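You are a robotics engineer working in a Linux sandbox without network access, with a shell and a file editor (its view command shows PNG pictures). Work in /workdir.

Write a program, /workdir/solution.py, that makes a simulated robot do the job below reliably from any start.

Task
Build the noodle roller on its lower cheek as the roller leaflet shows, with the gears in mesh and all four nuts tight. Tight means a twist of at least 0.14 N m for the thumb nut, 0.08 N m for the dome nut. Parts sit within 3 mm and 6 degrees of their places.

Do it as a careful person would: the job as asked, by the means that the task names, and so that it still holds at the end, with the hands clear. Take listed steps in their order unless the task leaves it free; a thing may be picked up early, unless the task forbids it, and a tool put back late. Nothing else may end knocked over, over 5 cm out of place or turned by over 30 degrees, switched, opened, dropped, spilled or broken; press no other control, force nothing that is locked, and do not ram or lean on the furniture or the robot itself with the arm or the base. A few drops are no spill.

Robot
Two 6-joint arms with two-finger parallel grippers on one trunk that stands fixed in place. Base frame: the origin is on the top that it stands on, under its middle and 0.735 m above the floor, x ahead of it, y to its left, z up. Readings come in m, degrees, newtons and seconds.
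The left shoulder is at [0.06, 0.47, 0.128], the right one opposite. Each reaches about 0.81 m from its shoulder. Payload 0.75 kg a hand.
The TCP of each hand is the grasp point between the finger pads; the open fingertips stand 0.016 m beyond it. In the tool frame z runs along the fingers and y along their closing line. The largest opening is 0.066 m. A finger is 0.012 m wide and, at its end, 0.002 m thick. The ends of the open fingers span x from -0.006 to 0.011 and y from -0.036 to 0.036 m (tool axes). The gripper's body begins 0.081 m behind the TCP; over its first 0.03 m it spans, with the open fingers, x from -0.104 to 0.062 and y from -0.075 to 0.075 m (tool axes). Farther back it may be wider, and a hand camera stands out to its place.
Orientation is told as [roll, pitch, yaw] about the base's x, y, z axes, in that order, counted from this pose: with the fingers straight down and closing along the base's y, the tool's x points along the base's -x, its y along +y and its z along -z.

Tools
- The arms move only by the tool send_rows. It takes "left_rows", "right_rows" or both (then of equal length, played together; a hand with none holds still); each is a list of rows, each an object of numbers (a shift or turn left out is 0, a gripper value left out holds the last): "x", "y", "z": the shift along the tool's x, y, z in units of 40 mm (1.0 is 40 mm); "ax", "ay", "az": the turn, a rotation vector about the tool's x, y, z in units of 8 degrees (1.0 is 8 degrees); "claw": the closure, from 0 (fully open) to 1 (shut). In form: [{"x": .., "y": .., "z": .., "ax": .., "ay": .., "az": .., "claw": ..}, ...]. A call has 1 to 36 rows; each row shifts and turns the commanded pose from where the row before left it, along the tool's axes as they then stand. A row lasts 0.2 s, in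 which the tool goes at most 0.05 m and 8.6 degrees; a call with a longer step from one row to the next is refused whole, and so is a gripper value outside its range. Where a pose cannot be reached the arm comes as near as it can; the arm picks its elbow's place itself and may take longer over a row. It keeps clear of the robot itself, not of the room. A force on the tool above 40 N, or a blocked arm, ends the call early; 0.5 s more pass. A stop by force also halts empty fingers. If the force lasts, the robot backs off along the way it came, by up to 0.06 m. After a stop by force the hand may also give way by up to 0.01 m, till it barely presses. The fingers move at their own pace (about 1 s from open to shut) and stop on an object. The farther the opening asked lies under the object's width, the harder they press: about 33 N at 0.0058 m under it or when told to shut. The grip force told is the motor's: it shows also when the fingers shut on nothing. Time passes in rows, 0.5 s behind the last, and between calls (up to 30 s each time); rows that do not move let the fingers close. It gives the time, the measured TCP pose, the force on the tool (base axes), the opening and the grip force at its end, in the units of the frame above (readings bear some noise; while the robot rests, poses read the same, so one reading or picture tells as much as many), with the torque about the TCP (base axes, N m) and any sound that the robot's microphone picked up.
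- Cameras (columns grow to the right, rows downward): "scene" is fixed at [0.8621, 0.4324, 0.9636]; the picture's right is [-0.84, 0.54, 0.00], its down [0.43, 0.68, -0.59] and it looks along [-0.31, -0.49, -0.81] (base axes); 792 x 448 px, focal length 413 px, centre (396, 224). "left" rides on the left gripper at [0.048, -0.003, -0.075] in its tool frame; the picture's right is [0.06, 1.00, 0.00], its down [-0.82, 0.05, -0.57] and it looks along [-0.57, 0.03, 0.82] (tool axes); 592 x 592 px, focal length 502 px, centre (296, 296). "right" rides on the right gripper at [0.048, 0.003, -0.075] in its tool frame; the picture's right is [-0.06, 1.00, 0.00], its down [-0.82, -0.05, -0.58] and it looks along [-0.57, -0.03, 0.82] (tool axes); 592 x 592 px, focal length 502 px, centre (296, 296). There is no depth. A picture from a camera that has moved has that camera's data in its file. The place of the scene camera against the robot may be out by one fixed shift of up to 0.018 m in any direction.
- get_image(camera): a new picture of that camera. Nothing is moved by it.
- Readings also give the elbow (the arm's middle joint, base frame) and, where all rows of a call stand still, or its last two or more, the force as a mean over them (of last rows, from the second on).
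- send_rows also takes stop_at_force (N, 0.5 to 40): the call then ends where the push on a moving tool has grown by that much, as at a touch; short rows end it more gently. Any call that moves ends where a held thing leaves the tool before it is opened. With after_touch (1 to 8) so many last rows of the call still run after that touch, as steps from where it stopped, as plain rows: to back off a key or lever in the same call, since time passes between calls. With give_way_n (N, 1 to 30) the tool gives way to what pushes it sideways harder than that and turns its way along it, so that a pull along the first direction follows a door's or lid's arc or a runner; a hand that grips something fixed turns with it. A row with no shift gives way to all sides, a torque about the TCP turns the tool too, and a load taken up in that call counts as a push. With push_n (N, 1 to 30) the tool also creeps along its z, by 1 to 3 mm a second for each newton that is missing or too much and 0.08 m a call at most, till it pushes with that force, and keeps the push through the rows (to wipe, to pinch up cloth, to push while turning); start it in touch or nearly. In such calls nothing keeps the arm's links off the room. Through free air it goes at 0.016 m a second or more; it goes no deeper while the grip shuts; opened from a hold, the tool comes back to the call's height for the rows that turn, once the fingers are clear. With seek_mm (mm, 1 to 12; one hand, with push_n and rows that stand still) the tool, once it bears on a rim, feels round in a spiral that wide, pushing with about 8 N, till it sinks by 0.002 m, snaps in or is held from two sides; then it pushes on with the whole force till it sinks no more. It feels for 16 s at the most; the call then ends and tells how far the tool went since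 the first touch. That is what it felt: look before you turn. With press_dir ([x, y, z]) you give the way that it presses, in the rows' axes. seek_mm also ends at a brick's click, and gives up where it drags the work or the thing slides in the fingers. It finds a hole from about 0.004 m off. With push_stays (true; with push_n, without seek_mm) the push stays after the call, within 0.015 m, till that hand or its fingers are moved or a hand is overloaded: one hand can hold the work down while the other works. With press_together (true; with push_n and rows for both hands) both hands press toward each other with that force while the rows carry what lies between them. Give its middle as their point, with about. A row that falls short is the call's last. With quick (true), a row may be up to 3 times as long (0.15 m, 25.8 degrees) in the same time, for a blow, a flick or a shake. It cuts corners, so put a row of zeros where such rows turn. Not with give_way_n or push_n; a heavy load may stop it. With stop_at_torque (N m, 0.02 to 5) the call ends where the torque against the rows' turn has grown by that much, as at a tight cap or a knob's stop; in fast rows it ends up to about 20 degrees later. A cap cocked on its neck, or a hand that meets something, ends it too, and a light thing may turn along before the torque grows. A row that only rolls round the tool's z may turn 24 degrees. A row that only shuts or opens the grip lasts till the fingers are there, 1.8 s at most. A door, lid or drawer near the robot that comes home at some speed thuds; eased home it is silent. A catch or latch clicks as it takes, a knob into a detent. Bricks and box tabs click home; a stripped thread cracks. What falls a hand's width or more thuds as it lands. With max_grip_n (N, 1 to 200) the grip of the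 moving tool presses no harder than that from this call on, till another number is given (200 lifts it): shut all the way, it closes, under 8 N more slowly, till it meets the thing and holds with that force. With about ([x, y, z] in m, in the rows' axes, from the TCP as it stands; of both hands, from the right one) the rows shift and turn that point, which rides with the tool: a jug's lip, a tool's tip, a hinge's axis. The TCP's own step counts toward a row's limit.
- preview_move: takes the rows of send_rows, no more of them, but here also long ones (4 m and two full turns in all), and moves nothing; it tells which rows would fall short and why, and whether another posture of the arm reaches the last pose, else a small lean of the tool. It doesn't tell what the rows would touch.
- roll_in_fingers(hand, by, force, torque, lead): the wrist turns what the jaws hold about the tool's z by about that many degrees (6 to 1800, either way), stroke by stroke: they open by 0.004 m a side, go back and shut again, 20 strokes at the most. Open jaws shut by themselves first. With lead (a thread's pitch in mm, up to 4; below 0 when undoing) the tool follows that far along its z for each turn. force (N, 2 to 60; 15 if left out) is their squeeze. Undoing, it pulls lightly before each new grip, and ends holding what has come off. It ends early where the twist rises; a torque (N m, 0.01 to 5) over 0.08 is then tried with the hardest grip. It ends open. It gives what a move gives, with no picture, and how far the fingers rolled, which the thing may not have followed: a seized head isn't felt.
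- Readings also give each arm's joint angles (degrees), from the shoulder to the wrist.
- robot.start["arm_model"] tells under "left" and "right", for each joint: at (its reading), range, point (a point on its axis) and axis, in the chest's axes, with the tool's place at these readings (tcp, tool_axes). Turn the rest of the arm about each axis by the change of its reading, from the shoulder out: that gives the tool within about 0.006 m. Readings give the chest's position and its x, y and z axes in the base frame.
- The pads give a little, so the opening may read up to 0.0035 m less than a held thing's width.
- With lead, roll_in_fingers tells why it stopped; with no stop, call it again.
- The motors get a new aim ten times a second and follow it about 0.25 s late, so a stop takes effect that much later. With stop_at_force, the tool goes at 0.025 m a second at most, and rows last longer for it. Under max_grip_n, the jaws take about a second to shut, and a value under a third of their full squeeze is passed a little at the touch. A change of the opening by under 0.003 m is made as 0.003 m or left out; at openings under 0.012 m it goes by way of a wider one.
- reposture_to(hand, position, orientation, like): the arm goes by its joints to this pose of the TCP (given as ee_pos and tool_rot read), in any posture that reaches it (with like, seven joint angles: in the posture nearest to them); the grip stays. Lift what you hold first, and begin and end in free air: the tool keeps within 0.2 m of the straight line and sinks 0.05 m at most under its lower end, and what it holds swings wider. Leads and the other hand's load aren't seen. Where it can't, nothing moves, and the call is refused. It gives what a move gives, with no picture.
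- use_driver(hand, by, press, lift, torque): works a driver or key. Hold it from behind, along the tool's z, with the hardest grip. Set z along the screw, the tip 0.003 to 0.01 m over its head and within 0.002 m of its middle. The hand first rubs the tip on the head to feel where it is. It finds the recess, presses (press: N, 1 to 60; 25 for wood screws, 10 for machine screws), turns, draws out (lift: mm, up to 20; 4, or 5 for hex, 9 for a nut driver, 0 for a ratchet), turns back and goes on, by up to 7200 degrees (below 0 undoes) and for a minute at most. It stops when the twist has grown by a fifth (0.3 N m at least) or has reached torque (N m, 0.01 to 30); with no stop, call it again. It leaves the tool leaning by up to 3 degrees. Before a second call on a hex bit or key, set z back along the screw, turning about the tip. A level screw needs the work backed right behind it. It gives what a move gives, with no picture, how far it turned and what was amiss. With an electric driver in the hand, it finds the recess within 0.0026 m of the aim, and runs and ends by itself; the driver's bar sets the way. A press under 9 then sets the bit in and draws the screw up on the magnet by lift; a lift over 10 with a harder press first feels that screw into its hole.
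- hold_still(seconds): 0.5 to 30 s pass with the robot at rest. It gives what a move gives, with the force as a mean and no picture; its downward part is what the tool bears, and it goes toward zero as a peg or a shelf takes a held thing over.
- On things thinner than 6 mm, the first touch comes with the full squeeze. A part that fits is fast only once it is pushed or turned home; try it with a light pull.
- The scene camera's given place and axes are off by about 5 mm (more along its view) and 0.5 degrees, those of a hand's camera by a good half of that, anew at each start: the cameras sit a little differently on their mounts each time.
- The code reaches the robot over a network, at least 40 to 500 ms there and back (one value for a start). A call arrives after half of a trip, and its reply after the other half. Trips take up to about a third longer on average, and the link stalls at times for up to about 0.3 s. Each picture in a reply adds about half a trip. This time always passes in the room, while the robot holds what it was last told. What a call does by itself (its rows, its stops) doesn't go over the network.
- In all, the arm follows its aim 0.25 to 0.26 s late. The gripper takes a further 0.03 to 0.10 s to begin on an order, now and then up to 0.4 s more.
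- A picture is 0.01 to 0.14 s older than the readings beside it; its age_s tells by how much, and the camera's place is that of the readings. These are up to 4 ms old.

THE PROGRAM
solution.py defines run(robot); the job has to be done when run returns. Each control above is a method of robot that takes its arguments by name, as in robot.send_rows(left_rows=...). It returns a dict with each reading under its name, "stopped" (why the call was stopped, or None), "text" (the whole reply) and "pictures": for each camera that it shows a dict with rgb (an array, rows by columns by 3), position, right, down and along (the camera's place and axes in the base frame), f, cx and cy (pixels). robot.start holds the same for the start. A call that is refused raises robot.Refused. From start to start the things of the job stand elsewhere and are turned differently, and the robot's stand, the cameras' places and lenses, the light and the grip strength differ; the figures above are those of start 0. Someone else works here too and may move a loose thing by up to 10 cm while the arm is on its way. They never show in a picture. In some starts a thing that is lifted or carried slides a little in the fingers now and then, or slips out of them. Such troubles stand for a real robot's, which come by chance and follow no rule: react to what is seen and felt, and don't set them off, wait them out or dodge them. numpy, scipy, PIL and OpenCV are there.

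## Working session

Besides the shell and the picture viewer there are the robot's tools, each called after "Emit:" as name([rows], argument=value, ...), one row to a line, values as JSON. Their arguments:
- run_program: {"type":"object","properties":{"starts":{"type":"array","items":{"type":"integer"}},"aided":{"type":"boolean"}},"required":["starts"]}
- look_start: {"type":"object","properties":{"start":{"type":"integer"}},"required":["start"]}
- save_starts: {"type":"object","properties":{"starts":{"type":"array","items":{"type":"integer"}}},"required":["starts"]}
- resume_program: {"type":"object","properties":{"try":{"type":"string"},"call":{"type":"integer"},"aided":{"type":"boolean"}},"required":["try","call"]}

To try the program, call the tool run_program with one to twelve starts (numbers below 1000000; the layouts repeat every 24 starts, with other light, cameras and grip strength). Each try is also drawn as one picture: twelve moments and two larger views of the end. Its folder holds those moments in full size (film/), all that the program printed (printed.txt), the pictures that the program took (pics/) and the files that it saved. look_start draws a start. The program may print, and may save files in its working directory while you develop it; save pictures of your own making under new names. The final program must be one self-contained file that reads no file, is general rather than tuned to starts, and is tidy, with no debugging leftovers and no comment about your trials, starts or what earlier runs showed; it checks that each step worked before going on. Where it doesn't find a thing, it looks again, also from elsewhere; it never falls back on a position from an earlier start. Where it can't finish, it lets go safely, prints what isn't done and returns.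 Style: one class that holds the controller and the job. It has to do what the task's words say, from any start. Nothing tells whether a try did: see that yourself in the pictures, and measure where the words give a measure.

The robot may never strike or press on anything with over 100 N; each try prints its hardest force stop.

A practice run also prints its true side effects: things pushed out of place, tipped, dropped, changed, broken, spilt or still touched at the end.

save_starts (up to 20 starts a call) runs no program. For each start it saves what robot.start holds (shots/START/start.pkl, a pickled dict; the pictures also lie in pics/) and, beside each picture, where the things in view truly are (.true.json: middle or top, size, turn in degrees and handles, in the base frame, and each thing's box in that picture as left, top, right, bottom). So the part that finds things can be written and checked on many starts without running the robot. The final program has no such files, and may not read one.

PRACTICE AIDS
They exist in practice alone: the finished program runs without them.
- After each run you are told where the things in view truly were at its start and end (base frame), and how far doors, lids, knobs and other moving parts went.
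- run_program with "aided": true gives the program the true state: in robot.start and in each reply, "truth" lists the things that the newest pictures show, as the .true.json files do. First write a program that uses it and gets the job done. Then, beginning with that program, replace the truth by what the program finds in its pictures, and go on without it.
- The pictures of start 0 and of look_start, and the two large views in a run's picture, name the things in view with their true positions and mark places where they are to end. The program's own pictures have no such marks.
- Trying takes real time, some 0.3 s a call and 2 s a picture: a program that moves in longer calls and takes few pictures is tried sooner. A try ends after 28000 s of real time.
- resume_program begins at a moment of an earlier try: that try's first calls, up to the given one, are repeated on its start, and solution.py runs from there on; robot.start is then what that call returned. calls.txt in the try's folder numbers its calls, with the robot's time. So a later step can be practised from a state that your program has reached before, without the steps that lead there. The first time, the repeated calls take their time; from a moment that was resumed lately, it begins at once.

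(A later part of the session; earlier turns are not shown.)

```bash
cd /workdir && cat src/c_vision.py
```

```text
# ---------------------------------------------------------------- pictures

def picture_pose(picture):
    axes = Rotation.from_matrix(np.array([picture["right"], picture["down"], picture["along"]]).T)
    return frame(axes.as_matrix(), picture["position"])


def make_view(picture, pose):
    rgb = np.ascontiguousarray(picture["rgb"], np.uint8)
    return Record(rgb=rgb, pose=pose, focal=picture["f"], centre=np.array([picture["cx"], picture["cy"]]) - 0.5,
                  free=np.ones(rgb.shape[:2], np.uint8))


def project(view, points):
    local = (points - view.pose[:3, 3]) @ view.pose[:3, :3]
    return local[..., :2] / np.maximum(local[..., 2:], 5 * MM) * view.focal + view.centre


def sample(image, pixels, method=cv2.INTER_LINEAR):
    """The image's values at pixel places of any shape; zero outside of it."""
    if not pixels.size:
        return np.zeros(pixels.shape[:-1] + image.shape[2:], image.dtype)
    table = np.clip(pixels, -9, 9999).astype(np.float32).reshape(-1, pixels.shape[-2], 2)
    return cv2.remap(image, table, None, method).reshape(pixels.shape[:-1] + image.shape[2:])


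def in_sight(view, points, blockers=()):
    seen = sample(view.free, project(view, points), cv2.INTER_NEAREST) > 0
    seen[seen] = ~hidden(points[seen], view.pose[:3, 3], blockers)
    return seen


def mask_fingers(view, mount, opening):
    camera = Record(pose=mount, focal=view.focal, centre=view.centre)
    finger = FINGER + (0, opening / 2, 0)
    for side in (-1, 1):
        for low, high in ((-0.035, 1), (-0.055, -0.03)):
            piece = finger[(finger[:, 2] > low) & (finger[:, 2] < high)] * (1, side, 1)
            cv2.fillConvexPoly(view.free, cv2.convexHull(project(camera, piece).round().astype(np.int32)), 0)
    view.free = cv2.erode(view.free, np.ones((11, 11)), borderValue=0)


def blurred(image, sigma):
    return cv2.GaussianBlur(image.astype(np.float32), (0, 0), sigma)


def light(view, sigma=0.8):
    """Colours on a linear scale, on which a blurred edge keeps its place."""
    return blurred(cv2.LUT(view.rgb, (np.arange(256, dtype=np.float32) / 255) ** 2.2), sigma)


def redness(view):
    red, green, blue = cv2.split(blurred(view.rgb, 0.8))
    return np.clip((red - 2 * green + blue) / (red + 30), 0, 0.3) / 0.3


def white_line(view):
    """How much brighter than the mat around it each pixel is."""
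    image = blurred(view.rgb, 0.8)
    red, green, blue = cv2.split(cv2.morphologyEx(image, cv2.MORPH_OPEN, np.ones((9, 9))))
    return blurred(np.log((image[..., 2] + 20) / (blue + 20)) * ((red < 1.1 * green) & (blue > 0.7 * green)), 1.2)


def outline_in(view, edges, pose, blockers=(), rim_only=False):
    """Those edge samples of a model that show in a view, with their pixels and outward normals."""
    sight = placed(inverse(pose), view.pose[:3, 3]) - edges[:, :3]
    first, second = (sight * edges[:, 6:9]).sum(1) > 0, (sight * edges[:, 9:12]).sum(1) > 0
    rim = first != second
    shown = np.flatnonzero(rim if rim_only else rim | (first & (edges[:, 12] > 0)))
    shown = shown[in_sight(view, placed(pose, edges[shown, :3]), blockers)]
    edges = edges[shown]
    pixels = project(view, placed(pose, edges[:, :3]))
    along = project(view, placed(pose, edges[:, :3] + edges[:, 3:6] * edges[:, 13:])) - pixels
    normals = unit(along[:, ::-1] * (1, -1))
    outward = project(view, placed(pose, edges[:, :3] + (edges[:, 6:9] + edges[:, 9:12]) * MM)) - pixels
    normals[(normals * outward).sum(1) < 0] *= -1
    return Record(points=edges[:, :3], pixels=pixels, normals=normals, lengths=norm(along), rim=rim[shown])


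def snap(image, outline, reach, ridge=False):
    """For each sample, how far along its normal the nearest strong edge (or ridge) lies, and its strength."""
    steps = np.arange(-reach - 1, reach + 1.1, 0.5)
    profile = sample(image, outline.pixels[:, None] + outline.normals[:, None] * steps[:, None], cv2.INTER_CUBIC)
    response = profile[:, 1:-1] if ridge else profile[:, :-2] - profile[:, 2:]
    if response.ndim == 3:
        response = norm(response / (profile.mean(1, keepdims=True) + 0.012))
    before, here, after = response[:, :-2], response[:, 1:-1], response[:, 2:]
    peaks = np.maximum(here, 0) * ((here >= before) & (here > after))
    best = (np.sqrt(peaks) * np.exp(-(steps[2:-2] / reach) ** 2)).argmax(1)
    rows = np.arange(len(best))
    before, here, after = before[rows, best], here[rows, best], after[rows, best]
    fine = 0.25 * (before - after) / np.minimum(before - 2 * here + after, -1e-6)
    return steps[best + 2] + np.clip(fine, -0.25, 0.25), peaks[rows, best]


def fit_pose(pose, pivot, spread, measure, reaches):
    """Moves a pose so that its model meets measured edges; returns it with the information gained.

    spread: how far it may turn about (degrees) and move along (mm) the pivot frame's axes.
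    measure(pose, reach) yields (view, outline, offsets, weights).
    """
    prior = np.diag(1 / np.r_[np.radians(spread[:3]), np.array(spread[3:]) * MM] ** 2)
    start, change, information = inverse(pivot) @ pose, np.zeros(6), np.zeros((6, 6))
    for reach in reaches:
        slopes, offsets, weights = [np.zeros((0, 6))], [[]], [[]]
        for view, outline, offset, weight in measure(pose, reach):
            points = placed(pose, outline.points)
            local = (points - view.pose[:3, 3]) @ view.pose[:3, :3]
            pull = np.c_[outline.normals, -(outline.normals * local[:, :2]).sum(1) / local[:, 2]]
            pull = (pull * view.focal / local[:, 2:]) @ view.pose[:3, :3].T @ pivot[:3, :3]
            slopes.append(np.c_[np.cross(placed(inverse(pivot), points) - change[3:], pull), pull])
            offsets.append(offset)
            weights.append(weight)
        slopes, offsets, weights = np.vstack(slopes), np.concatenate(offsets), np.concatenate(weights)
        step = np.zeros(6)
        for scale in reach * np.array([1, 0.5, 0.3, 0.25]):
            trust = weights / (1 + ((offsets - slopes @ step) / scale) ** 2) ** 2 / (0.5 * reach) ** 2
            information = slopes.T @ (slopes * trust[:, None])
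            step = np.linalg.solve(information + prior, slopes.T @ (trust * offsets) - prior @ change)
        change += step
        pose = pivot @ twist(change) @ start
    return pose, information


def slide(image, outline, reach, step):
    """The pixel shift at which the image falls off most across an outline, and the sum of that fall."""
    shifts = np.stack(grid(*[np.arange(-reach, reach + 1, step)] * 2), 1)[:, None]
    across = outline.normals * step
    fall = sample(image, outline.pixels - across + shifts) - sample(image, outline.pixels + across + shifts)
    best = fall.sum(1).argmax()
    return shifts[best, 0], fall[best].sum()


def locate_camera(view, cheeks, blockers, doubt):
    """The camera's pose by the board's white line and the cheeks, with its information in the camera's axes.

    doubt is how many degrees the view's pose may be off.
    """
    red, line, crisp = redness(view), white_line(view), light(view)[..., 0] * 3
    cheek_edges = np.vstack([np.c_[placed(pose, CHEEK[:, :3]), (CHEEK[:, 3:12].reshape(-1, 3) @ pose[:3, :3].T)
                                   .reshape(-1, 9), CHEEK[:, 12:]] for pose in cheeks])
    board = np.eye(4)
    if doubt > 2:
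        soft, wide = blurred(red, 3), Record(**{**vars(view), "free": np.ones_like(view.free)})
        for reach, step in ((120, 5), (20, 2)):
            trials = []
            for roll in (-7.5, -5, -2.5, 0, 2.5, 5, 7.5):
                rolled = view.pose @ spin("z", roll) @ inverse(view.pose) @ board
                (right, down), score = slide(soft, outline_in(wide, cheek_edges, rolled), reach, step)
                aside = twist(np.r_[-down, right, 0, 0, 0, 0] / (1.06 * view.focal))
                trials.append((score, view.pose @ aside @ inverse(view.pose) @ rolled))
            board = max(trials, key=lambda trial: trial[0])[1]

    def measure(pose, reach):
        outline = outline_in(view, cheek_edges, pose, solids_at(pose, blockers), rim_only=reach < 10)
        offsets, strength = snap(red if reach > 3 else crisp, outline, reach)
        yield view, outline, offsets, np.clip(strength / 0.1, 0, 1) ** 2
        if reach < 10:
            outline = outline_in(view, BOARD_LINE, pose, solids_at(pose, blockers))
            offsets, strength = snap(line, outline, 4 * reach if reach > 5 else reach, ridge=True)
            yield view, outline, offsets, np.clip(strength / 0.15, 0, 1) ** 2 * (strength > 0.04)

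    reaches = (14, 10, 10, 9, 9, 6, 5, 3, 2, 2) if doubt > 2 else (9, 9, 6, 5, 3, 2, 2)
    board, information = fit_pose(board, view.pose, [doubt] * 3 + [4 * doubt] * 3, measure, reaches)
    return inverse(board) @ view.pose, information


CHEEK = np.array(CHEEK_EDGES)


def locate_mount(view, mount):
    """Where the camera truly sits on the hand, from the open fingertips in its picture."""
    samples = []
    for side in (-1, 1):
        near, far = (FINGERTIP / MM + (x, side * FULL_OPENING / MM / 2, 0) for x in (5.1, -5.1))
        for a, b, out in ((near, far, (0, -side, 0)), (far, far + (-4.6, side * 0.5, -20), (0, -side, 0)),
                          (near, near + FINGER_RIDGE * (1, side, 1), (1, 0, 0))):
            samples += edge(a, b, out, out, True, 0.6)
    samples = np.array(samples)
    camera = Record(pose=mount, focal=view.focal, centre=view.centre)
    darkness = -np.sqrt(light(view)[..., 1]) * 3

    def outline_at(pose):
        pixels = project(camera, placed(pose, samples[:, :3]))
        normals = unit(project(camera, placed(pose, samples[:, :3] + samples[:, 3:6] * MM)) - pixels)[:, ::-1] * (1, -1)
        outward = project(camera, placed(pose, samples[:, :3] + samples[:, 6:9] * MM)) - pixels
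        return Record(points=samples[:, :3], pixels=pixels, normals=normals * np.sign((normals * outward).sum(1))[:, None])

    def measure(pose, reach):
        outline = outline_at(pose)
        offsets, strength = snap(darkness, outline, reach)
        yield camera, outline, offsets, np.clip(strength / 0.1, 0, 1) ** 2

    (right, down), _ = slide(blurred(darkness, 4), outline_at(np.eye(4)), 54, 6)
    guess = shift(*mount[:3, :3] @ (right, down, 0) * 0.1 / view.focal)
    fingers, _ = fit_pose(guess, shift(*FINGERTIP), [0.01] * 3 + [5] * 3, measure, (20, 14, 8, 4, 2, 2))
    return inverse(fingers) @ mount


FINGER_RIDGE = np.array([2.6, 5.3, -12])


def plan_view(view, image, height, xs, ys):
    """The image as seen from above, on a level plane."""
    x, y = np.meshgrid(xs, ys, indexing="ij")
    return sample(image, project(view, np.stack([x, y, height + 0 * x], -1)))


def find_board(view):
    """The board's pose in the frame of the scene camera's given pose, and how well it matches (0 to 1)."""
    cell = 4 * MM
    xs, ys = np.arange(0.05, 1.0, cell), np.arange(-0.72, 0.72, cell)
    red, green, blue = cv2.split(blurred(view.rgb, 0.8))
    mat = plan_view(view, np.clip((1.17 - red / (green + 1)) * 8, 0, 1) * (green > 35), BOARD_TOP, xs, ys)
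    paint = plan_view(view, redness(view), 0.028, xs, ys)
    best = (-np.inf, None)
    for yaw in np.arange(-24, 24.1, 1.5):
        def drawn(*outlines):
            image = np.zeros((121, 221), np.float32)
            for outline in outlines:
                cells = (outline - (85, 0)) @ spin("z", yaw)[:2, :2].T * MM / cell + (60, 110)
                cv2.fillPoly(image, [(cells[:, ::-1] * 8).round().astype(np.int32)], 1, shift=3)
            return image

        cheeks = drawn(*[CHEEK_OUTLINE + place[:2] for kind, place in KIT_PLACES if "cheek" in kind])
        score = (cv2.matchTemplate(paint, cheeks, cv2.TM_CCOEFF_NORMED)
                 + cv2.matchTemplate(mat, drawn(rectangle(-70, 240, -370, 370)) - cheeks, cv2.TM_CCOEFF_NORMED)) / 2
        row, column = np.unravel_index(score.argmax(), score.shape)
        if score[row, column] > best[0]:
            best = score[row, column], shift(xs[row + 60], ys[column + 110]) @ spin("z", yaw) @ shift(-85 * MM)
    return best[1], best[0]


def find_leaflet(view):
    """The pose of the leaflet that leans behind the board."""
    red, _, blue = cv2.split(blurred(view.rgb, 1))
    paper = blurred(np.clip(blue / (red + 1) - 0.55, 0, 0.25) * np.clip(blue / 60 - 1, 0, 1), 1.5)
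    edges, best = LEAFLET.edges, (-np.inf, None)
    inward = np.cross(edges[:, 3:6], (0, 0, 1)) * 5 * MM
    x, y = grid(np.arange(-0.22, -0.08, 3 * MM), np.arange(-0.12, 0.12, 4 * MM))
    places = np.c_[x, y, 0 * x][:, None]
    for yaw in range(-20, 21):
        pose = spin("z", yaw) @ spin("y", LEAFLET_SLOPE)
        inside, outside = (sample(paper, project(view, placed(pose, edges[:, :3] + sign * inward) + places))
                           for sign in (1, -1))
        score = (inside - outside).sum(1)
        if score.max() > best[0]:
            best = score.max(), shift(*places[score.argmax(), 0]) @ pose
    return best[1], best[0]


def closeups(views, point, radius, sharpness):
    """Cut-outs round a point, at no more than so many pixels to the millimetre, the nearest first."""
    found = []
    for view in sorted(views, key=lambda view: norm(point - view.pose[:3, 3])):
        depth = placed(inverse(view.pose), point)[2]
        if depth < 0.03:
            continue
        middle, half = project(view, point), 1.2 * radius * view.focal / depth + 8
        (left, top), (right, bottom) = np.clip([middle - half, middle + half], 0, view.free.shape[::-1]).astype(int)
        free = view.free[top:bottom, left:right]
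        if min(free.shape) < 16 or free.sum() < 0.15 * min(4 * half ** 2, view.free.size):
            continue
        zoom = min(1.0, sharpness * depth / MM / view.focal)
        rgb, free = (cv2.resize(image, None, fx=zoom, fy=zoom, interpolation=cv2.INTER_AREA)
                     for image in (view.rgb[top:bottom, left:right], free))
        found.append(Record(rgb=rgb, free=free, pose=view.pose, focal=view.focal * zoom,
                            centre=(view.centre - (left, top) + 0.5) * zoom - 0.5))
        found[-1].light = light(found[-1])
    return found


def varied(views, point, count):
    """So many views of a point that are near to it and differ in their direction."""
    chosen = []

    def worth(view):
        ray = view.pose[:3, 3] - point
        novelty = min([norm(unit(ray) - unit(other.pose[:3, 3] - point)) for other in chosen], default=1)
        return np.sqrt(novelty) / norm(ray)

    while len(chosen) < min(count, len(views)):
        chosen.append(max(views, key=worth))
    return chosen


def fit_shape(shape, pose, views, spread, reaches, blockers=(), pivot=None):
    """The pose at which a part's edges meet those in the close-ups."""
    def measure(pose, reach):
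        solids = solids_at(pose, shape.solids) + list(blockers)
        for view in views:
            outline = outline_in(view, shape.edges, pose, solids)
            offsets, strength = snap(view.light, outline, reach)
            yield view, outline, offsets, np.clip(strength / 0.2, 0, 1) ** 2 * np.clip(outline.lengths / 4, 0, 1)

    return fit_pose(pose, shift(*placed(pose, shape.middle)) if pivot is None else pivot, spread, measure, reaches)[0]


def agreement(shape, pose, views, blockers=()):
    """The share of a part's outline that the close-ups confirm."""
    solids, confirmed, total = solids_at(pose, shape.solids) + list(blockers), 0.0, 15.0
    for view in views:
        outline = outline_in(view, shape.edges, pose, solids)
        offsets, strength = snap(view.light, outline, 3)
        confirmed += outline.lengths @ (np.exp(-(offsets / 1.2) ** 2) * np.clip(strength / 0.15 - 0.1, 0, 1))
        total += outline.lengths.sum()
    return confirmed / total


# ---------------------------------------------------------------- finding loose parts

def ramp(values, low, high):
    return np.clip((values - low) / (high - low), 0, 1)


def colour_logs(view):
    """Red against green, green against blue, and brightness."""
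    red, green, blue = cv2.split(np.log(light(view, 1.2) + 0.002))
    return cv2.merge([red - green, green - blue, green])


def mat_colour(view, blockers):
    x, y = grid(np.arange(-0.05, 0.22, 0.01), np.arange(-0.35, 0.35, 0.01))
    points = np.c_[x, y, np.full_like(x, BOARD_TOP)]
    logs = sample(colour_logs(view), project(view, points[in_sight(view, points, blockers)]))
    return np.r_[np.median(logs[:, :2], axis=0), np.percentile(logs[:, 2], 75)] if len(logs) > 100 else None


def tints(view):
    """How much each pixel looks like each material, judged against the mat."""
    warm, yellow, bright = cv2.split(colour_logs(view) - view.mat.astype(np.float32))
    neutral = ramp(warm - 1.2 * yellow, 0.1, 0.24) * ramp(warm, 0.15, 0.25) * ramp(warm, 0.65, 0.55)
    dark = ramp(warm, 0.2, 0.3) * ramp(bright, -0.7, -1.1) * (warm < 1.1) * (yellow < 1.0)
    ground = cv2.morphologyEx(np.where(view.free, blurred(yellow, 3), 9), cv2.MORPH_OPEN, np.ones((111, 111)))
    maps = {"brass": ramp(yellow, 0.7, 1.4) * ramp(yellow - ground, 0.4, 0.9) * (bright > -1.6),
            "black": np.maximum(neutral * ramp(bright, 0.1, -0.3), dark),
            "white": neutral * ramp(bright, 0, 0.5), "steel": neutral * ramp(bright, -0.7, -0.3), "red": ramp(warm, 1.1, 1.4)}
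    return {name: cv2.morphologyEx(image, cv2.MORPH_OPEN, np.ones((3, 3) if name == "brass" else (9, 9)))
            for name, image in maps.items()}


def tint_peaks(views, blockers):
    """For each material, the lone spots just above the bench where the views agree on it, by falling strength."""
    cell = 4 * MM
    xs, ys = np.arange(-0.23, 0.39, cell), np.arange(-0.54, 0.54, cell)
    x, y = grid(xs, ys)
    outside = distances(np.c_[x, y, 0 * x], BOARD).reshape(len(xs), len(ys))
    height = 0.021 - BOARD_TOP * ramp(outside, 0, 0.02)
    points, seen, sums = np.c_[x, y, height.ravel()], 0, {}
    large = [solid for solid in blockers if solid.half.max() > 0.03]
    for view in views:
        sight = norm(points - view.pose[:3, 3]) < 0.52
        sight[sight] = in_sight(view, points[sight], large)
        sight = sight.reshape(len(xs), len(ys))
        seen = seen + sight
        for name, image in tints(view).items():
            sums[name] = sums.get(name, 0) + sight * plan_view(view, image, height, xs, ys)
    disc, peaks = cv2.getStructuringElement(cv2.MORPH_ELLIPSE, (17, 17)), {}
    for name, total in sums.items():
        expanse = cv2.morphologyEx(np.uint8(blurred((total + 0.01) / (seen + 0.01), 1) > 0.15), cv2.MORPH_OPEN, disc)
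        share = blurred((total / (seen + 0.5)) ** 2 * (1 - cv2.dilate(expanse, np.ones((3, 3)))), 1.6)
        share *= np.exp(-outside / 0.05)
        tops = np.flatnonzero((share == cv2.dilate(share, np.ones((7, 7)))) & (share > 0.01))
        peaks[name] = [(share.flat[top], points[top]) for top in sorted(tops, key=share.item, reverse=True)]
    return peaks


def edge_windows(view, half):
    """For eight directions and every pixel, the edge strength in the window round that pixel."""
    image = np.log(view.light + 0.012)
    right, down = cv2.Sobel(image, -1, 1, 0) / 8, cv2.Sobel(image, -1, 0, 1) / 8
    angles = np.arange(8) * np.pi / 8
    across = [norm(right * np.cos(angle) + down * np.sin(angle)) for angle in angles]
    maps = [np.maximum(across[k] - 1.5 * across[k - 4], 0) for k in range(8)]
    maps = [image / (image + 0.12) for image in maps]
    maps = np.array([blurred(image, 0.9) - 0.7 * blurred(image, 3) - 0.06 for image in maps]) * view.free
    maps = np.pad(maps, ((0, 0), (half, half), (half, half)))
    return np.lib.stride_tricks.sliding_window_view(maps, (2 * half + 1,) * 2, axis=(1, 2))


def search(shape, attitudes, views, place, reach, blockers):
    """The pose of a part that lies near a place in one of these attitudes, and the share of its outline seen."""
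    views = varied([view for view in views if in_sight(view, place[None] + (0, 0, 8 * MM), blockers)[0]], place, 5)
    coarse, half = closeups(views[:4], place, shape.radius + reach, 1.4), int(1.4 * reach / MM) + 12
    if not coarse:
        return None, 0.0
    windows = [edge_windows(view, half) for view in coarse]
    steps = np.arange(-reach, reach + MM, 1.5 * MM)
    inside = distances(place * (1, 1, 0), block((-80, -380, -99), (250, 380, 99))) < -reach
    shifts = np.stack(grid(steps, steps, np.linspace(BOARD_TOP, 0, 1 if inside else 6) - BOARD_TOP / 2), 1)
    cells = [np.clip(np.round(project(view, place + shifts) - project(view, place)), -half, half).astype(int) + half
             for view in coarse]
    guesses = []
    for attitude in attitudes:
        pose = attitude @ shift(*-shape.middle)
        pose = shift(*place[:2], BOARD_TOP / 2 - placed(pose, shape.points)[:, 2].min()) @ pose
        score = np.zeros(len(shifts))
        for view, window, cell in zip(coarse, windows, cells):
            outline = outline_in(view, shape.edges, pose, solids_at(pose, shape.solids[:4]))
            columns, rows = np.round(outline.pixels).astype(int).T
            seen = window[np.round(heading(outline.normals) / 22.5).astype(int) % 8, rows, columns]
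            score += np.tensordot(outline.lengths.astype(np.float32), seen, 1)[cell[:, 1], cell[:, 0]]
        guesses.append((score.max(), shift(*shifts[score.argmax()]) @ pose))
    guesses = [pose for _, pose in sorted(guesses, key=lambda guess: -guess[0])]
    tilts = [round(float(tilt_of(pose))) for pose in guesses]
    guesses = [pose for rank, pose in enumerate(guesses) if tilts[:rank].count(tilts[rank]) < 2][:14]
    guesses = [fit_shape(shape, pose, coarse, [10, 10, 10, 3, 3, 3], (4, 3, 3, 2)) for pose in guesses]
    guesses.sort(key=lambda pose: -agreement(shape, pose, coarse, blockers))
    return best_fit(shape, guesses[:3], closeups(views, place, shape.radius + reach, 1.6), blockers)


def best_fit(shape, guesses, views, blockers):
    """Fits a resting part from each guess, and then from the best one's look-alikes."""
    def fitted(guess):
        pose = fit_shape(shape, guess, views, [8, 8, 8, 3, 3, 3], (4, 3, 2, 2), blockers)
        share = agreement(shape, pose, views, blockers)
        afloat = abs(clearance(placed(pose, shape.edges[:, :3]), 0, blockers)) / MM
        trust = 1 - 0.25 * ramp(afloat, 1.2, 3.5)
        return share * trust, pose

    best = max(map(fitted, guesses), key=lambda fit: fit[0])
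    centred = best[1] @ shift(*shape.middle)
    turns = {0: [spin("x", 180)], 90: [spin("z", 30), spin("z", 60)], 360: []}[shape.period]
    alike = [centred @ turn @ shift(*-shape.middle) @ shift(z=lift) for turn in turns
             for lift in ([0] if shape.period else [0, -4 * MM, -8 * MM])]
    best = max([best, *map(fitted, alike)], key=lambda fit: fit[0])
    return best[1], best[0]


def at_rest(shape, pose):
    """A fitted pose, set exactly level on the board or the table where it nearly is so."""
    middle, tilt = placed(pose, shape.middle), tilt_of(pose)
    if shape is SHAPES["gear"] and tilt > 90:
        return at_rest(shape, pose @ shift(z=2 * shape.middle[2]) @ spin("x", 180))
    if not shape.period:
        pose = shift(*middle) @ spin("z", heading(pose[:3, 2])) @ spin("y", tilt) @ shift(*-shape.middle)
    level = shift(*middle) @ spin("z", yaw_of(pose)) @ spin("x", 180 * (tilt > 90)) @ shift(*-shape.middle)
    for ground in (0, BOARD_TOP):
        drop = placed(level, shape.edges[:, :3])[:, 2].min() - ground
        if abs(wrapped(tilt, 180)) < 9 and abs(drop) < 1.5 * MM:
            return shift(z=-drop) @ level
    return pose


def round_attitudes(tilts, phases=(0,)):
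    return [spin("z", azimuth) @ spin("y", tilt) @ spin("z", phase) for tilt in tilts for phase in phases
            for azimuth in np.linspace(0, 360, 1 + int(27 * np.sin(np.radians(tilt))), endpoint=False)]


def long_attitudes(leans, step=6):
    return [spin("z", yaw) @ spin("y", pitch) @ spin("x", roll) for pitch, roll in leans for yaw in range(0, 360, step)]


ANY_WAY = [round_attitudes([0, 180]), round_attitudes(range(15, 180, 15))]
CRANK_UP = long_attitudes([(12, 0), (0, 0), (26, 0)])
CRANK_OVER = long_attitudes([(pitch, roll) for pitch in (-12, 0, 12) for roll in (-95, 95)] + [(-12, 0)])
ATTITUDES = {
    "bush": ANY_WAY, "dome nut": ANY_WAY, "thumb nut": ANY_WAY, "crank": [CRANK_UP, CRANK_OVER],
    "gear": [round_attitudes([0], (0, 7.5, 15, 22.5)), round_attitudes([15, 30, 45, 60, 75, 90], (0, 10, 20))],
}
MATERIALS = {"white": ["gear"], "black": ["thumb nut"], "brass": ["bush", "dome nut"], "steel": ["crank"]}
LOOSE_PARTS = ["bush"] * 4 + ["thumb nut"] * 3 + ["gear"] * 2 + ["crank", "dome nut"]
```

```bash
cd /workdir && cat src/d_control.py src/e_finding.py
```

```text
# ---------------------------------------------------------------- the job

SURVEY = [(30, 50, 15, 0), (-10, -20, 35, 10), (-50, 190, 15, 0), (-70, 370, 15, 0), (70, 390, 15, 0), (220, 370, 10, 10),
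          (220, 200, 10, 15), (210, 30, 10, 20), (40, 30, 0, 35), (220, 120, -25, 35), (210, 330, 25, 30),
          (40, 400, 30, 25), (-70, 340, -20, 25), (-30, 150, -30, 30)]


LIFT, JAW_PLAY = 25 * MM, 7 * MM


class Trouble(Exception):
    """A step did not work."""


class RollerBuilder:
    def __init__(self, robot):
        self.robot = robot
        self.arms, self.parts, self.views, self.fixtures = {}, [], [], list(FIXTURES)
        for hand in HANDS:
            model = robot.start["arm_model"][hand]
            self.arms[hand] = Record(
                hand=hand, shoulder=np.round(robot.start["chest position"], 3) + model["point"][1], base=np.eye(4),
                offsets=np.zeros(6), bias=np.zeros(6), band=DEAD_BAND, held=None)
        self.read(robot.start)
        for hand, arm in self.arms.items():
            arm.aim = forward(arm, arm.told)
            arm.mount = inverse(arm.aim) @ picture_pose(robot.start["pictures"][hand])

    # ------------------------------------------------------------ moving

    def read(self, reply):
        """Takes over a reply's readings; the tool's pose sharpens the rounded joint angles."""
        self.reply = reply
        for hand, arm in self.arms.items():
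            told = np.delete(reply[f"{hand}_joint angles"], 2)
            tool = forward(arm, told)
            turn = Rotation.from_euler("xyz", reply[f"{hand}_tool_rot"], degrees=True).as_matrix() * (-1, 1, -1)
            miss = np.r_[Rotation.from_matrix(turn @ tool[:3, :3].T).as_rotvec(), reply[f"{hand}_ee_pos"] - tool[:3, 3]]
            weights = 1 / np.repeat([6e-4, 0.12 * MM], 3)
            slopes = jacobian(arm, told) * weights[:, None]
            arm.told = told + np.linalg.solve(slopes.T @ slopes + np.eye(6) / 0.03 ** 2, slopes.T @ (miss * weights))
            arm.width = reply[f"{hand}_width"]

    @staticmethod
    def joints(arm):
        return arm.told + arm.offsets

    def other(self, arm):
        return self.arms[HANDS[arm.hand == "left"]]

    def tool(self, arm):
        return arm.base @ forward(arm, self.joints(arm))

    @staticmethod
    def solve(arm, poses):
        return backward(arm, inverse(arm.base) @ poses)

    @staticmethod
    def margin(arm, joints):
        return np.minimum(joint_margin(joints), joint_margin(joints - arm.offsets))

    def send(self, arm, aims, **options):
        """Commands a series of poses in the base frame."""
        rows = []
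        for aim in aims:
            distance, angle = gap(arm.aim, aim)
            count = int(max(distance / 0.045, angle / 8.4)) + 1
            start, change = arm.aim, untwist(inverse(arm.aim) @ aim)
            for share in np.linspace(0, 1, count + 1)[1:]:
                step = untwist(inverse(arm.aim) @ start @ twist(change * share))
                values = np.r_[np.degrees(step[:3]) / 8, step[3:] / 0.04]
                rows.append(dict(zip(("ax", "ay", "az", "x", "y", "z"), values.tolist())))
                arm.aim = arm.aim @ twist(step)
        for first in range(0, len(rows), 36):
            self.read(self.robot.send_rows(**{f"{arm.hand}_rows": rows[first:first + 36]}, **options))
            if self.reply["stopped"] or "out of reach" in self.reply["text"]:
                arm.aim, arm.in_step = forward(arm, arm.told), False
                raise Trouble(f"the {arm.hand} arm stopped: {self.reply['stopped'] or 'out of reach'}")

    def synchronise(self, arm):
        """Makes the commanded pose known again by commanding it outright; for free air only."""
        turn = Rotation.from_matrix(arm.aim[:3, :3] * (-1, 1, -1)).as_euler("xyz", degrees=True)
        self.read(self.robot.reposture_to(hand=arm.hand, position=arm.aim[:3, 3].tolist(), orientation=turn.tolist(),
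                                          like=np.insert(arm.told, 2, 0).tolist()))
        arm.in_step = True

    def follow(self, arm, path, push=None, **options):
        """Runs through joint angles, aiming past them by as much as friction holds each joint back.

        push is the force that the tool is to exert; without one it is in free air, and the friction is learnt.
        """
        start, slack, aims = self.joints(arm), np.zeros(6), []
        for before, joints in zip([start, *path], path):
            slack = np.clip(slack + (joints - before) / LEAST_MOTION, -1, 1)
            lead = arm.bias + arm.band * slack + SAG * jacobian(arm, joints, (0, 0, -0.1))[5]
            if push is not None:
                lead += np.degrees(push @ arm.base[:3, :3] @ jacobian(arm, joints, FINGERTIP)[3:]) / STIFFNESS
            aims.append(joints - arm.offsets + lead)
        self.send(arm, forward(arm, np.array(aims)), **options)
        if push is None:
            miss, small = path[-1] - self.joints(arm), np.abs(path[-1] - start).max() < 2
            driven = np.abs(slack) > 0.8
            miss += 0.06 * slack * (np.abs(self.joints(arm) - start) < 0.03)
            arm.bias = arm.bias + np.where(STICKY, driven * (0.35 if small else 0.7), 0.12) * miss
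            arm.band = arm.band + STICKY * driven * small * 0.15 * slack * np.clip(miss, -0.25, 0.25)
            arm.band = np.clip(arm.band, DEAD_BAND / 2, 2 * DEAD_BAND)

    def line(self, arm, poses, point):
        """Joint angles for tool poses; a sticky joint is left alone where the others can place the point."""
        path, weights = [self.joints(arm)], 1 / np.r_[[np.radians(0.35)] * 3, 0.1 * MM, 0.1 * MM, 0.4 * MM]
        for exact in self.solve(arm, np.array(poses)):
            slopes, kept, best = jacobian(arm, exact, point) * weights[:, None], np.zeros(6, bool), exact
            for joint in (2, 0, 1):
                kept[joint] = True
                change = (path[-1] - exact) * kept
                change[~kept] = np.linalg.lstsq(slopes[:, ~kept], -slopes @ change, rcond=None)[0]
                kept[joint] = norm(slopes @ change) < 1.5
                best = exact + change if kept[joint] else best
            path.append(best)
        return path[1:]

    def glide(self, arm, goal, step=8 * MM, point=FINGERTIP, **options):
        """Goes straight to a pose, in steps of at most this length."""
        start = self.tool(arm)
        change = untwist(inverse(start) @ goal)
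        count = int(max(norm(change[3:]), 0.15 * norm(change[:3])) / step) + 1
        poses = [start @ twist(change * (k + 1) / count) for k in range(count)]
        self.follow(arm, self.line(arm, poses, point), **options)

    def settle(self, arm, goal, point=FINGERTIP):
        """Corrects the tool's pose until the sticky joints are right and a point of the tool is in its place."""
        for attempt in range(12):
            wanted = self.line(arm, [goal], point)[0] - self.joints(arm)
            miss = placed(goal, point) - placed(self.tool(arm), point)
            if norm(miss) < (0.9 + attempt / 10) * MM and (attempt > 4 or np.abs(wanted[STICKY]).max() < 0.06):
                return
            self.glide(arm, goal, point=point)

    def jaws(self, arm, opening, **options):
        row = {"claw": float(np.clip(1 - opening / 0.066, 0, 1))}
        self.read(self.robot.send_rows(**{f"{arm.hand}_rows": [row]}, **options))

    # ------------------------------------------------------------ keeping clear

    def solids(self, *skipped):
        """Everything that stands on the table."""
        return self.fixtures + [solid for part in self.parts if not part.holder and all(part is not s for s in skipped)
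                                for solid in solids_at(part.pose, part.shape.solids)]

    def obstacles(self, arm, *skipped):
        other = self.other(arm)
        return self.solids(*skipped) + solids_at(other.base, arm_solids(other, self.joints(other)))

    @staticmethod
    def room(arm, joints, solids, opening, load=np.zeros((0, 3)), caution=1.0):
        """How much room the arm has, with the points of a load in its tool frame."""
        elbow, wrist, tool = (arm.base @ link for link in links(arm, joints))
        forearm = np.linspace(elbow[:3, 3], wrist[:3, 3], 10)
        return min(clearance(forearm, 0.04, solids),
                   clearance(placed(tool, np.vstack([hand_points(opening), load])),
                             np.r_[caution * HAND_MARGIN, np.zeros(len(load))], solids))

    @staticmethod
    def between(arm, start, goal, distance=0.036, angle=7.5):
        """A straight way in joint space, in steps of at most this size, without its start."""
        poses = forward(arm, np.linspace(start, goal, 9))
        count = max(max(d / distance, a / angle) for d, a in map(gap, poses, poses[1:])) * 8
        return np.linspace(start, goal, int(count) + 2)[1:]

    def route(self, arm, goal):
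        """Corners of a free way to the goal, lifting the arm at its shoulder where needed."""
        start, solids = self.joints(arm), self.obstacles(arm)
        load = placed(arm.held.grip, arm.held.shape.points) if arm.held else np.zeros((0, 3))
        ends = [(forward(arm, joints)[:3, 3], self.room(arm, joints, solids, arm.width, load)) for joints in (start, goal)]

        def free(a, b):
            for joints in self.between(arm, a, b, 0.008, 4):
                place = forward(arm, joints)[:3, 3]
                needed = min(0.014, *[room - MM + 0.1 * max(0, norm(place - end) - 0.02) for end, room in ends])
                if self.room(arm, joints, solids, arm.width, load) < needed:
                    return False
            return True

        def lifts(joints):
            raised = [joints + (0, -up - fold, 1.6 * fold, 0, 0, 0) for up in (0, 6, 14, 24, 36) for fold in (0, 15)]
            return [corner for corner in raised if corner[1] > JOINT_LOW[1] and free(joints, corner)]

        if free(start, goal):
            return [start, goal]
        arrivals = lifts(goal)
        ways = [[start, a, b, goal] for a in lifts(start) for b in arrivals]
        ways += [[start, a, np.r_[(a[0] + b[0]) / 2, PARKED[1:3], (a[3:] + b[3:]) / 2], b, goal] for _, a, b, _ in ways]
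        for way in sorted(ways, key=lambda way: np.abs(np.diff(way, axis=0))[:, :3].sum()):
            if all(map(free, way[1:-2], way[2:-1])):
                return way
        raise Trouble(f"the {arm.hand} arm finds no free way")

    def travel(self, arm, goal):
        way = self.route(arm, goal)
        self.follow(arm, np.vstack([self.between(arm, a, b) for a, b in zip(way, way[1:])]))

    def park(self, arm):
        if np.abs(self.joints(arm) - PARKED)[:3].max() > 6:
            self.travel(arm, np.r_[PARKED[:5], self.joints(arm)[5]])
        if not arm.in_step:
            self.synchronise(arm)

    # ------------------------------------------------------------ looking

    def snapshot(self, arm):
        view = make_view(self.robot.get_image(camera=arm.hand)["pictures"][arm.hand], self.tool(arm) @ arm.mount)
        view.arm, view.told = arm, arm.told
        mask_fingers(view, arm.mount, arm.width + (MM if arm.held else 0))
        return view

    def look(self, arm, target, direction, distance, lowest=0.0):
        """Takes a picture of a point from as near to a direction as the arm gets."""
        azimuth, lean = grid(np.arange(0, 360, 10), np.arange(-60, 90, 5))
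        poses = leaning(azimuth, lean)
        cameras = poses @ arm.mount @ spin("x", 6)
        poses[:, :3, 3] = target - cameras[:, :3, 2] * distance - cameras[:, :3, 3]
        joints = self.solve(arm, poses)
        cost = np.degrees(np.arccos(np.clip(cameras[:, :3, 2] @ unit(np.array(direction, float)), -1, 1)))
        cost += 0.04 * np.abs(joints - self.joints(arm)).sum(1)
        usable, solids = np.flatnonzero((self.margin(arm, joints) > 2) & (poses[:, 2, 3] > lowest)), self.obstacles(arm)
        for index in sorted(usable, key=cost.item):
            if self.room(arm, joints[index], solids, arm.width) > 0.012:
                self.travel(arm, joints[index])
                self.read(self.robot.send_rows(**{f"{arm.hand}_rows": [{}]}))
                return self.snapshot(arm)
        return None

    def sight(self, view, doubt):
        """Locates a hand camera's view on the board and keeps that for the arm's calibration."""
        cheeks = [part.pose for part in self.parts if "cheek" in part.kind and not part.holder]
        view.located, view.information = locate_camera(view, cheeks, self.solids(), doubt)

    def calibrate(self, arm):
        """Fits the joints' offsets, the arm's place and the camera's turn to the located views."""
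        views = [view for view in self.views if view.arm is arm]
        told, seen = np.array([view.told for view in views]), inverse(np.array([view.located for view in views]))
        floor = np.diag(np.repeat([np.radians(0.05), 0.2 * MM], 3) ** 2)
        weights = [np.linalg.cholesky(inverse(4 * inverse(view.information + np.eye(6)) + floor)).T for view in views]
        scales = np.r_[[3] * 6, 0.02, 0.02, 0.003, [np.radians(0.15)] * 3]

        def misfit(values):
            change = values * scales
            arm.offsets, arm.base = change[:6], shift(*change[6:9]) @ self.base
            arm.mount = shift(*FINGERTIP) @ twist(np.r_[change[9:], 0, 0, 0]) @ shift(*-FINGERTIP) @ arm.first_mount
            off = seen @ arm.base @ forward(arm, told + arm.offsets) @ arm.mount
            off = np.c_[Rotation.from_matrix(off[:, :3, :3]).as_rotvec(), off[:, :3, 3]]
            return np.r_[(weights @ off[..., None]).ravel(), values]

        values = least_squares(misfit, np.zeros(12), loss="soft_l1").x
        self.misfit = misfit(least_squares(misfit, values, loss="cauchy", f_scale=2).x)
        for view in views:
            view.pose = arm.base @ forward(arm, view.told + arm.offsets) @ arm.mount

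    def find_bench(self):
        """Moves the hands out of the scene camera's way and finds the board and the leaflet."""
        for arm in self.arms.values():
            way = [arm.told, arm.told - (0, 16, 0, 0, 0, 0), PARKED]
            self.follow(arm, np.vstack([self.between(arm, a, b) for a, b in zip(way, way[1:])]))
            self.synchronise(arm)
        picture = self.robot.get_image(camera="scene")["pictures"]["scene"]
        given = picture_pose(picture)
        self.scene = make_view(picture, given)
        board, match = find_board(self.scene)
        if match < 0.5:
            raise Trouble("the roller board is not to be seen")
        for kind, place in KIT_PLACES:
            self.add(kind, shift(*np.array(place) * MM))
        self.scene.pose = inverse(board) @ given
        self.sight(self.scene, 1)
        self.scene.pose = self.scene.located
        board = given @ inverse(self.scene.pose)
        self.base = inverse(shift(*board[:2, 3]) @ spin("z", yaw_of(board)))
        self.leaflet, = solids_at(find_leaflet(self.scene)[0], LEAFLET.solids)
        self.fixtures.append(self.leaflet)
        for arm in self.arms.values():
            arm.base = self.base

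    def add(self, kind, pose):
        self.parts.append(Record(kind=kind, shape=SHAPES[kind], pose=pose, holder=None, fitted=False))

    def survey(self, arm):
        """Photographs the arm's half of the table, and calibrates the arm on these pictures."""
        side = -SIDE[arm.hand]
        shoulder, given_mount, mounts = placed(self.base, arm.shoulder), arm.mount, []
        for number, (x, y, swing, slant) in enumerate(SURVEY):
            target = np.array([x, side * y, 15]) * MM
            direction = spin("z", heading(target - shoulder) + side * swing) @ spin("y", 180 - slant)
            view = self.look(arm, target, direction[:3, 2], 0.1 + 0.25 / np.cos(np.radians(slant)), lowest=0.22)
            if view is None:
                continue
            mounts.append(locate_mount(view, given_mount))
            arm.first_mount = np.median(mounts, axis=0)
            self.sight(view, 5 if number < 2 else 1.5)
            self.views.append(view)
            self.calibrate(arm)
        self.park(arm)

    # ------------------------------------------------------------ finding parts

    def detect(self, views, missing):
        """Adds the missing kinds of parts that the views show, and takes them off that list."""
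        mat = None
        for view in self.views + views:
            if not hasattr(view, "mat"):
                colour = mat_colour(view, self.solids())
                view.mat = mat if colour is None else colour
            mat = view.mat
        peaks = tint_peaks(views, self.solids())
        for material, kinds in MATERIALS.items():
            for strength, place in peaks[material][:9]:
                wanted, solids = [kind for kind in kinds if kind in missing], self.solids()
                if wanted and clearance(place[None], 0, solids[1:]) > 5 * MM and distances(place, self.leaflet) > 0.025:
                    share, kind, pose = self.recognise(wanted, views, place, solids)
                    LOG('detect', kind, round(share, 2), round(strength, 2), place * 1e3)
                    if share > 0.59:
                        self.add(kind, at_rest(SHAPES[kind], pose))
                        missing.remove(kind)

    @staticmethod
    def recognise(kinds, views, place, solids):
        """Which of these kinds fits best near a place; the usual attitudes are tried first."""
        best = 0.0, None, None
        for stage in (0, 1):
            for kind in kinds:
                if best[0] < 0.67:
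                    reach = 0.35 * SHAPES[kind].radius + 7 * MM
                    pose, share = search(SHAPES[kind], ATTITUDES[kind][stage], views, place, reach, solids)
                    best = max(best, (share, kind, pose), key=lambda fit: fit[0])
        return best
```

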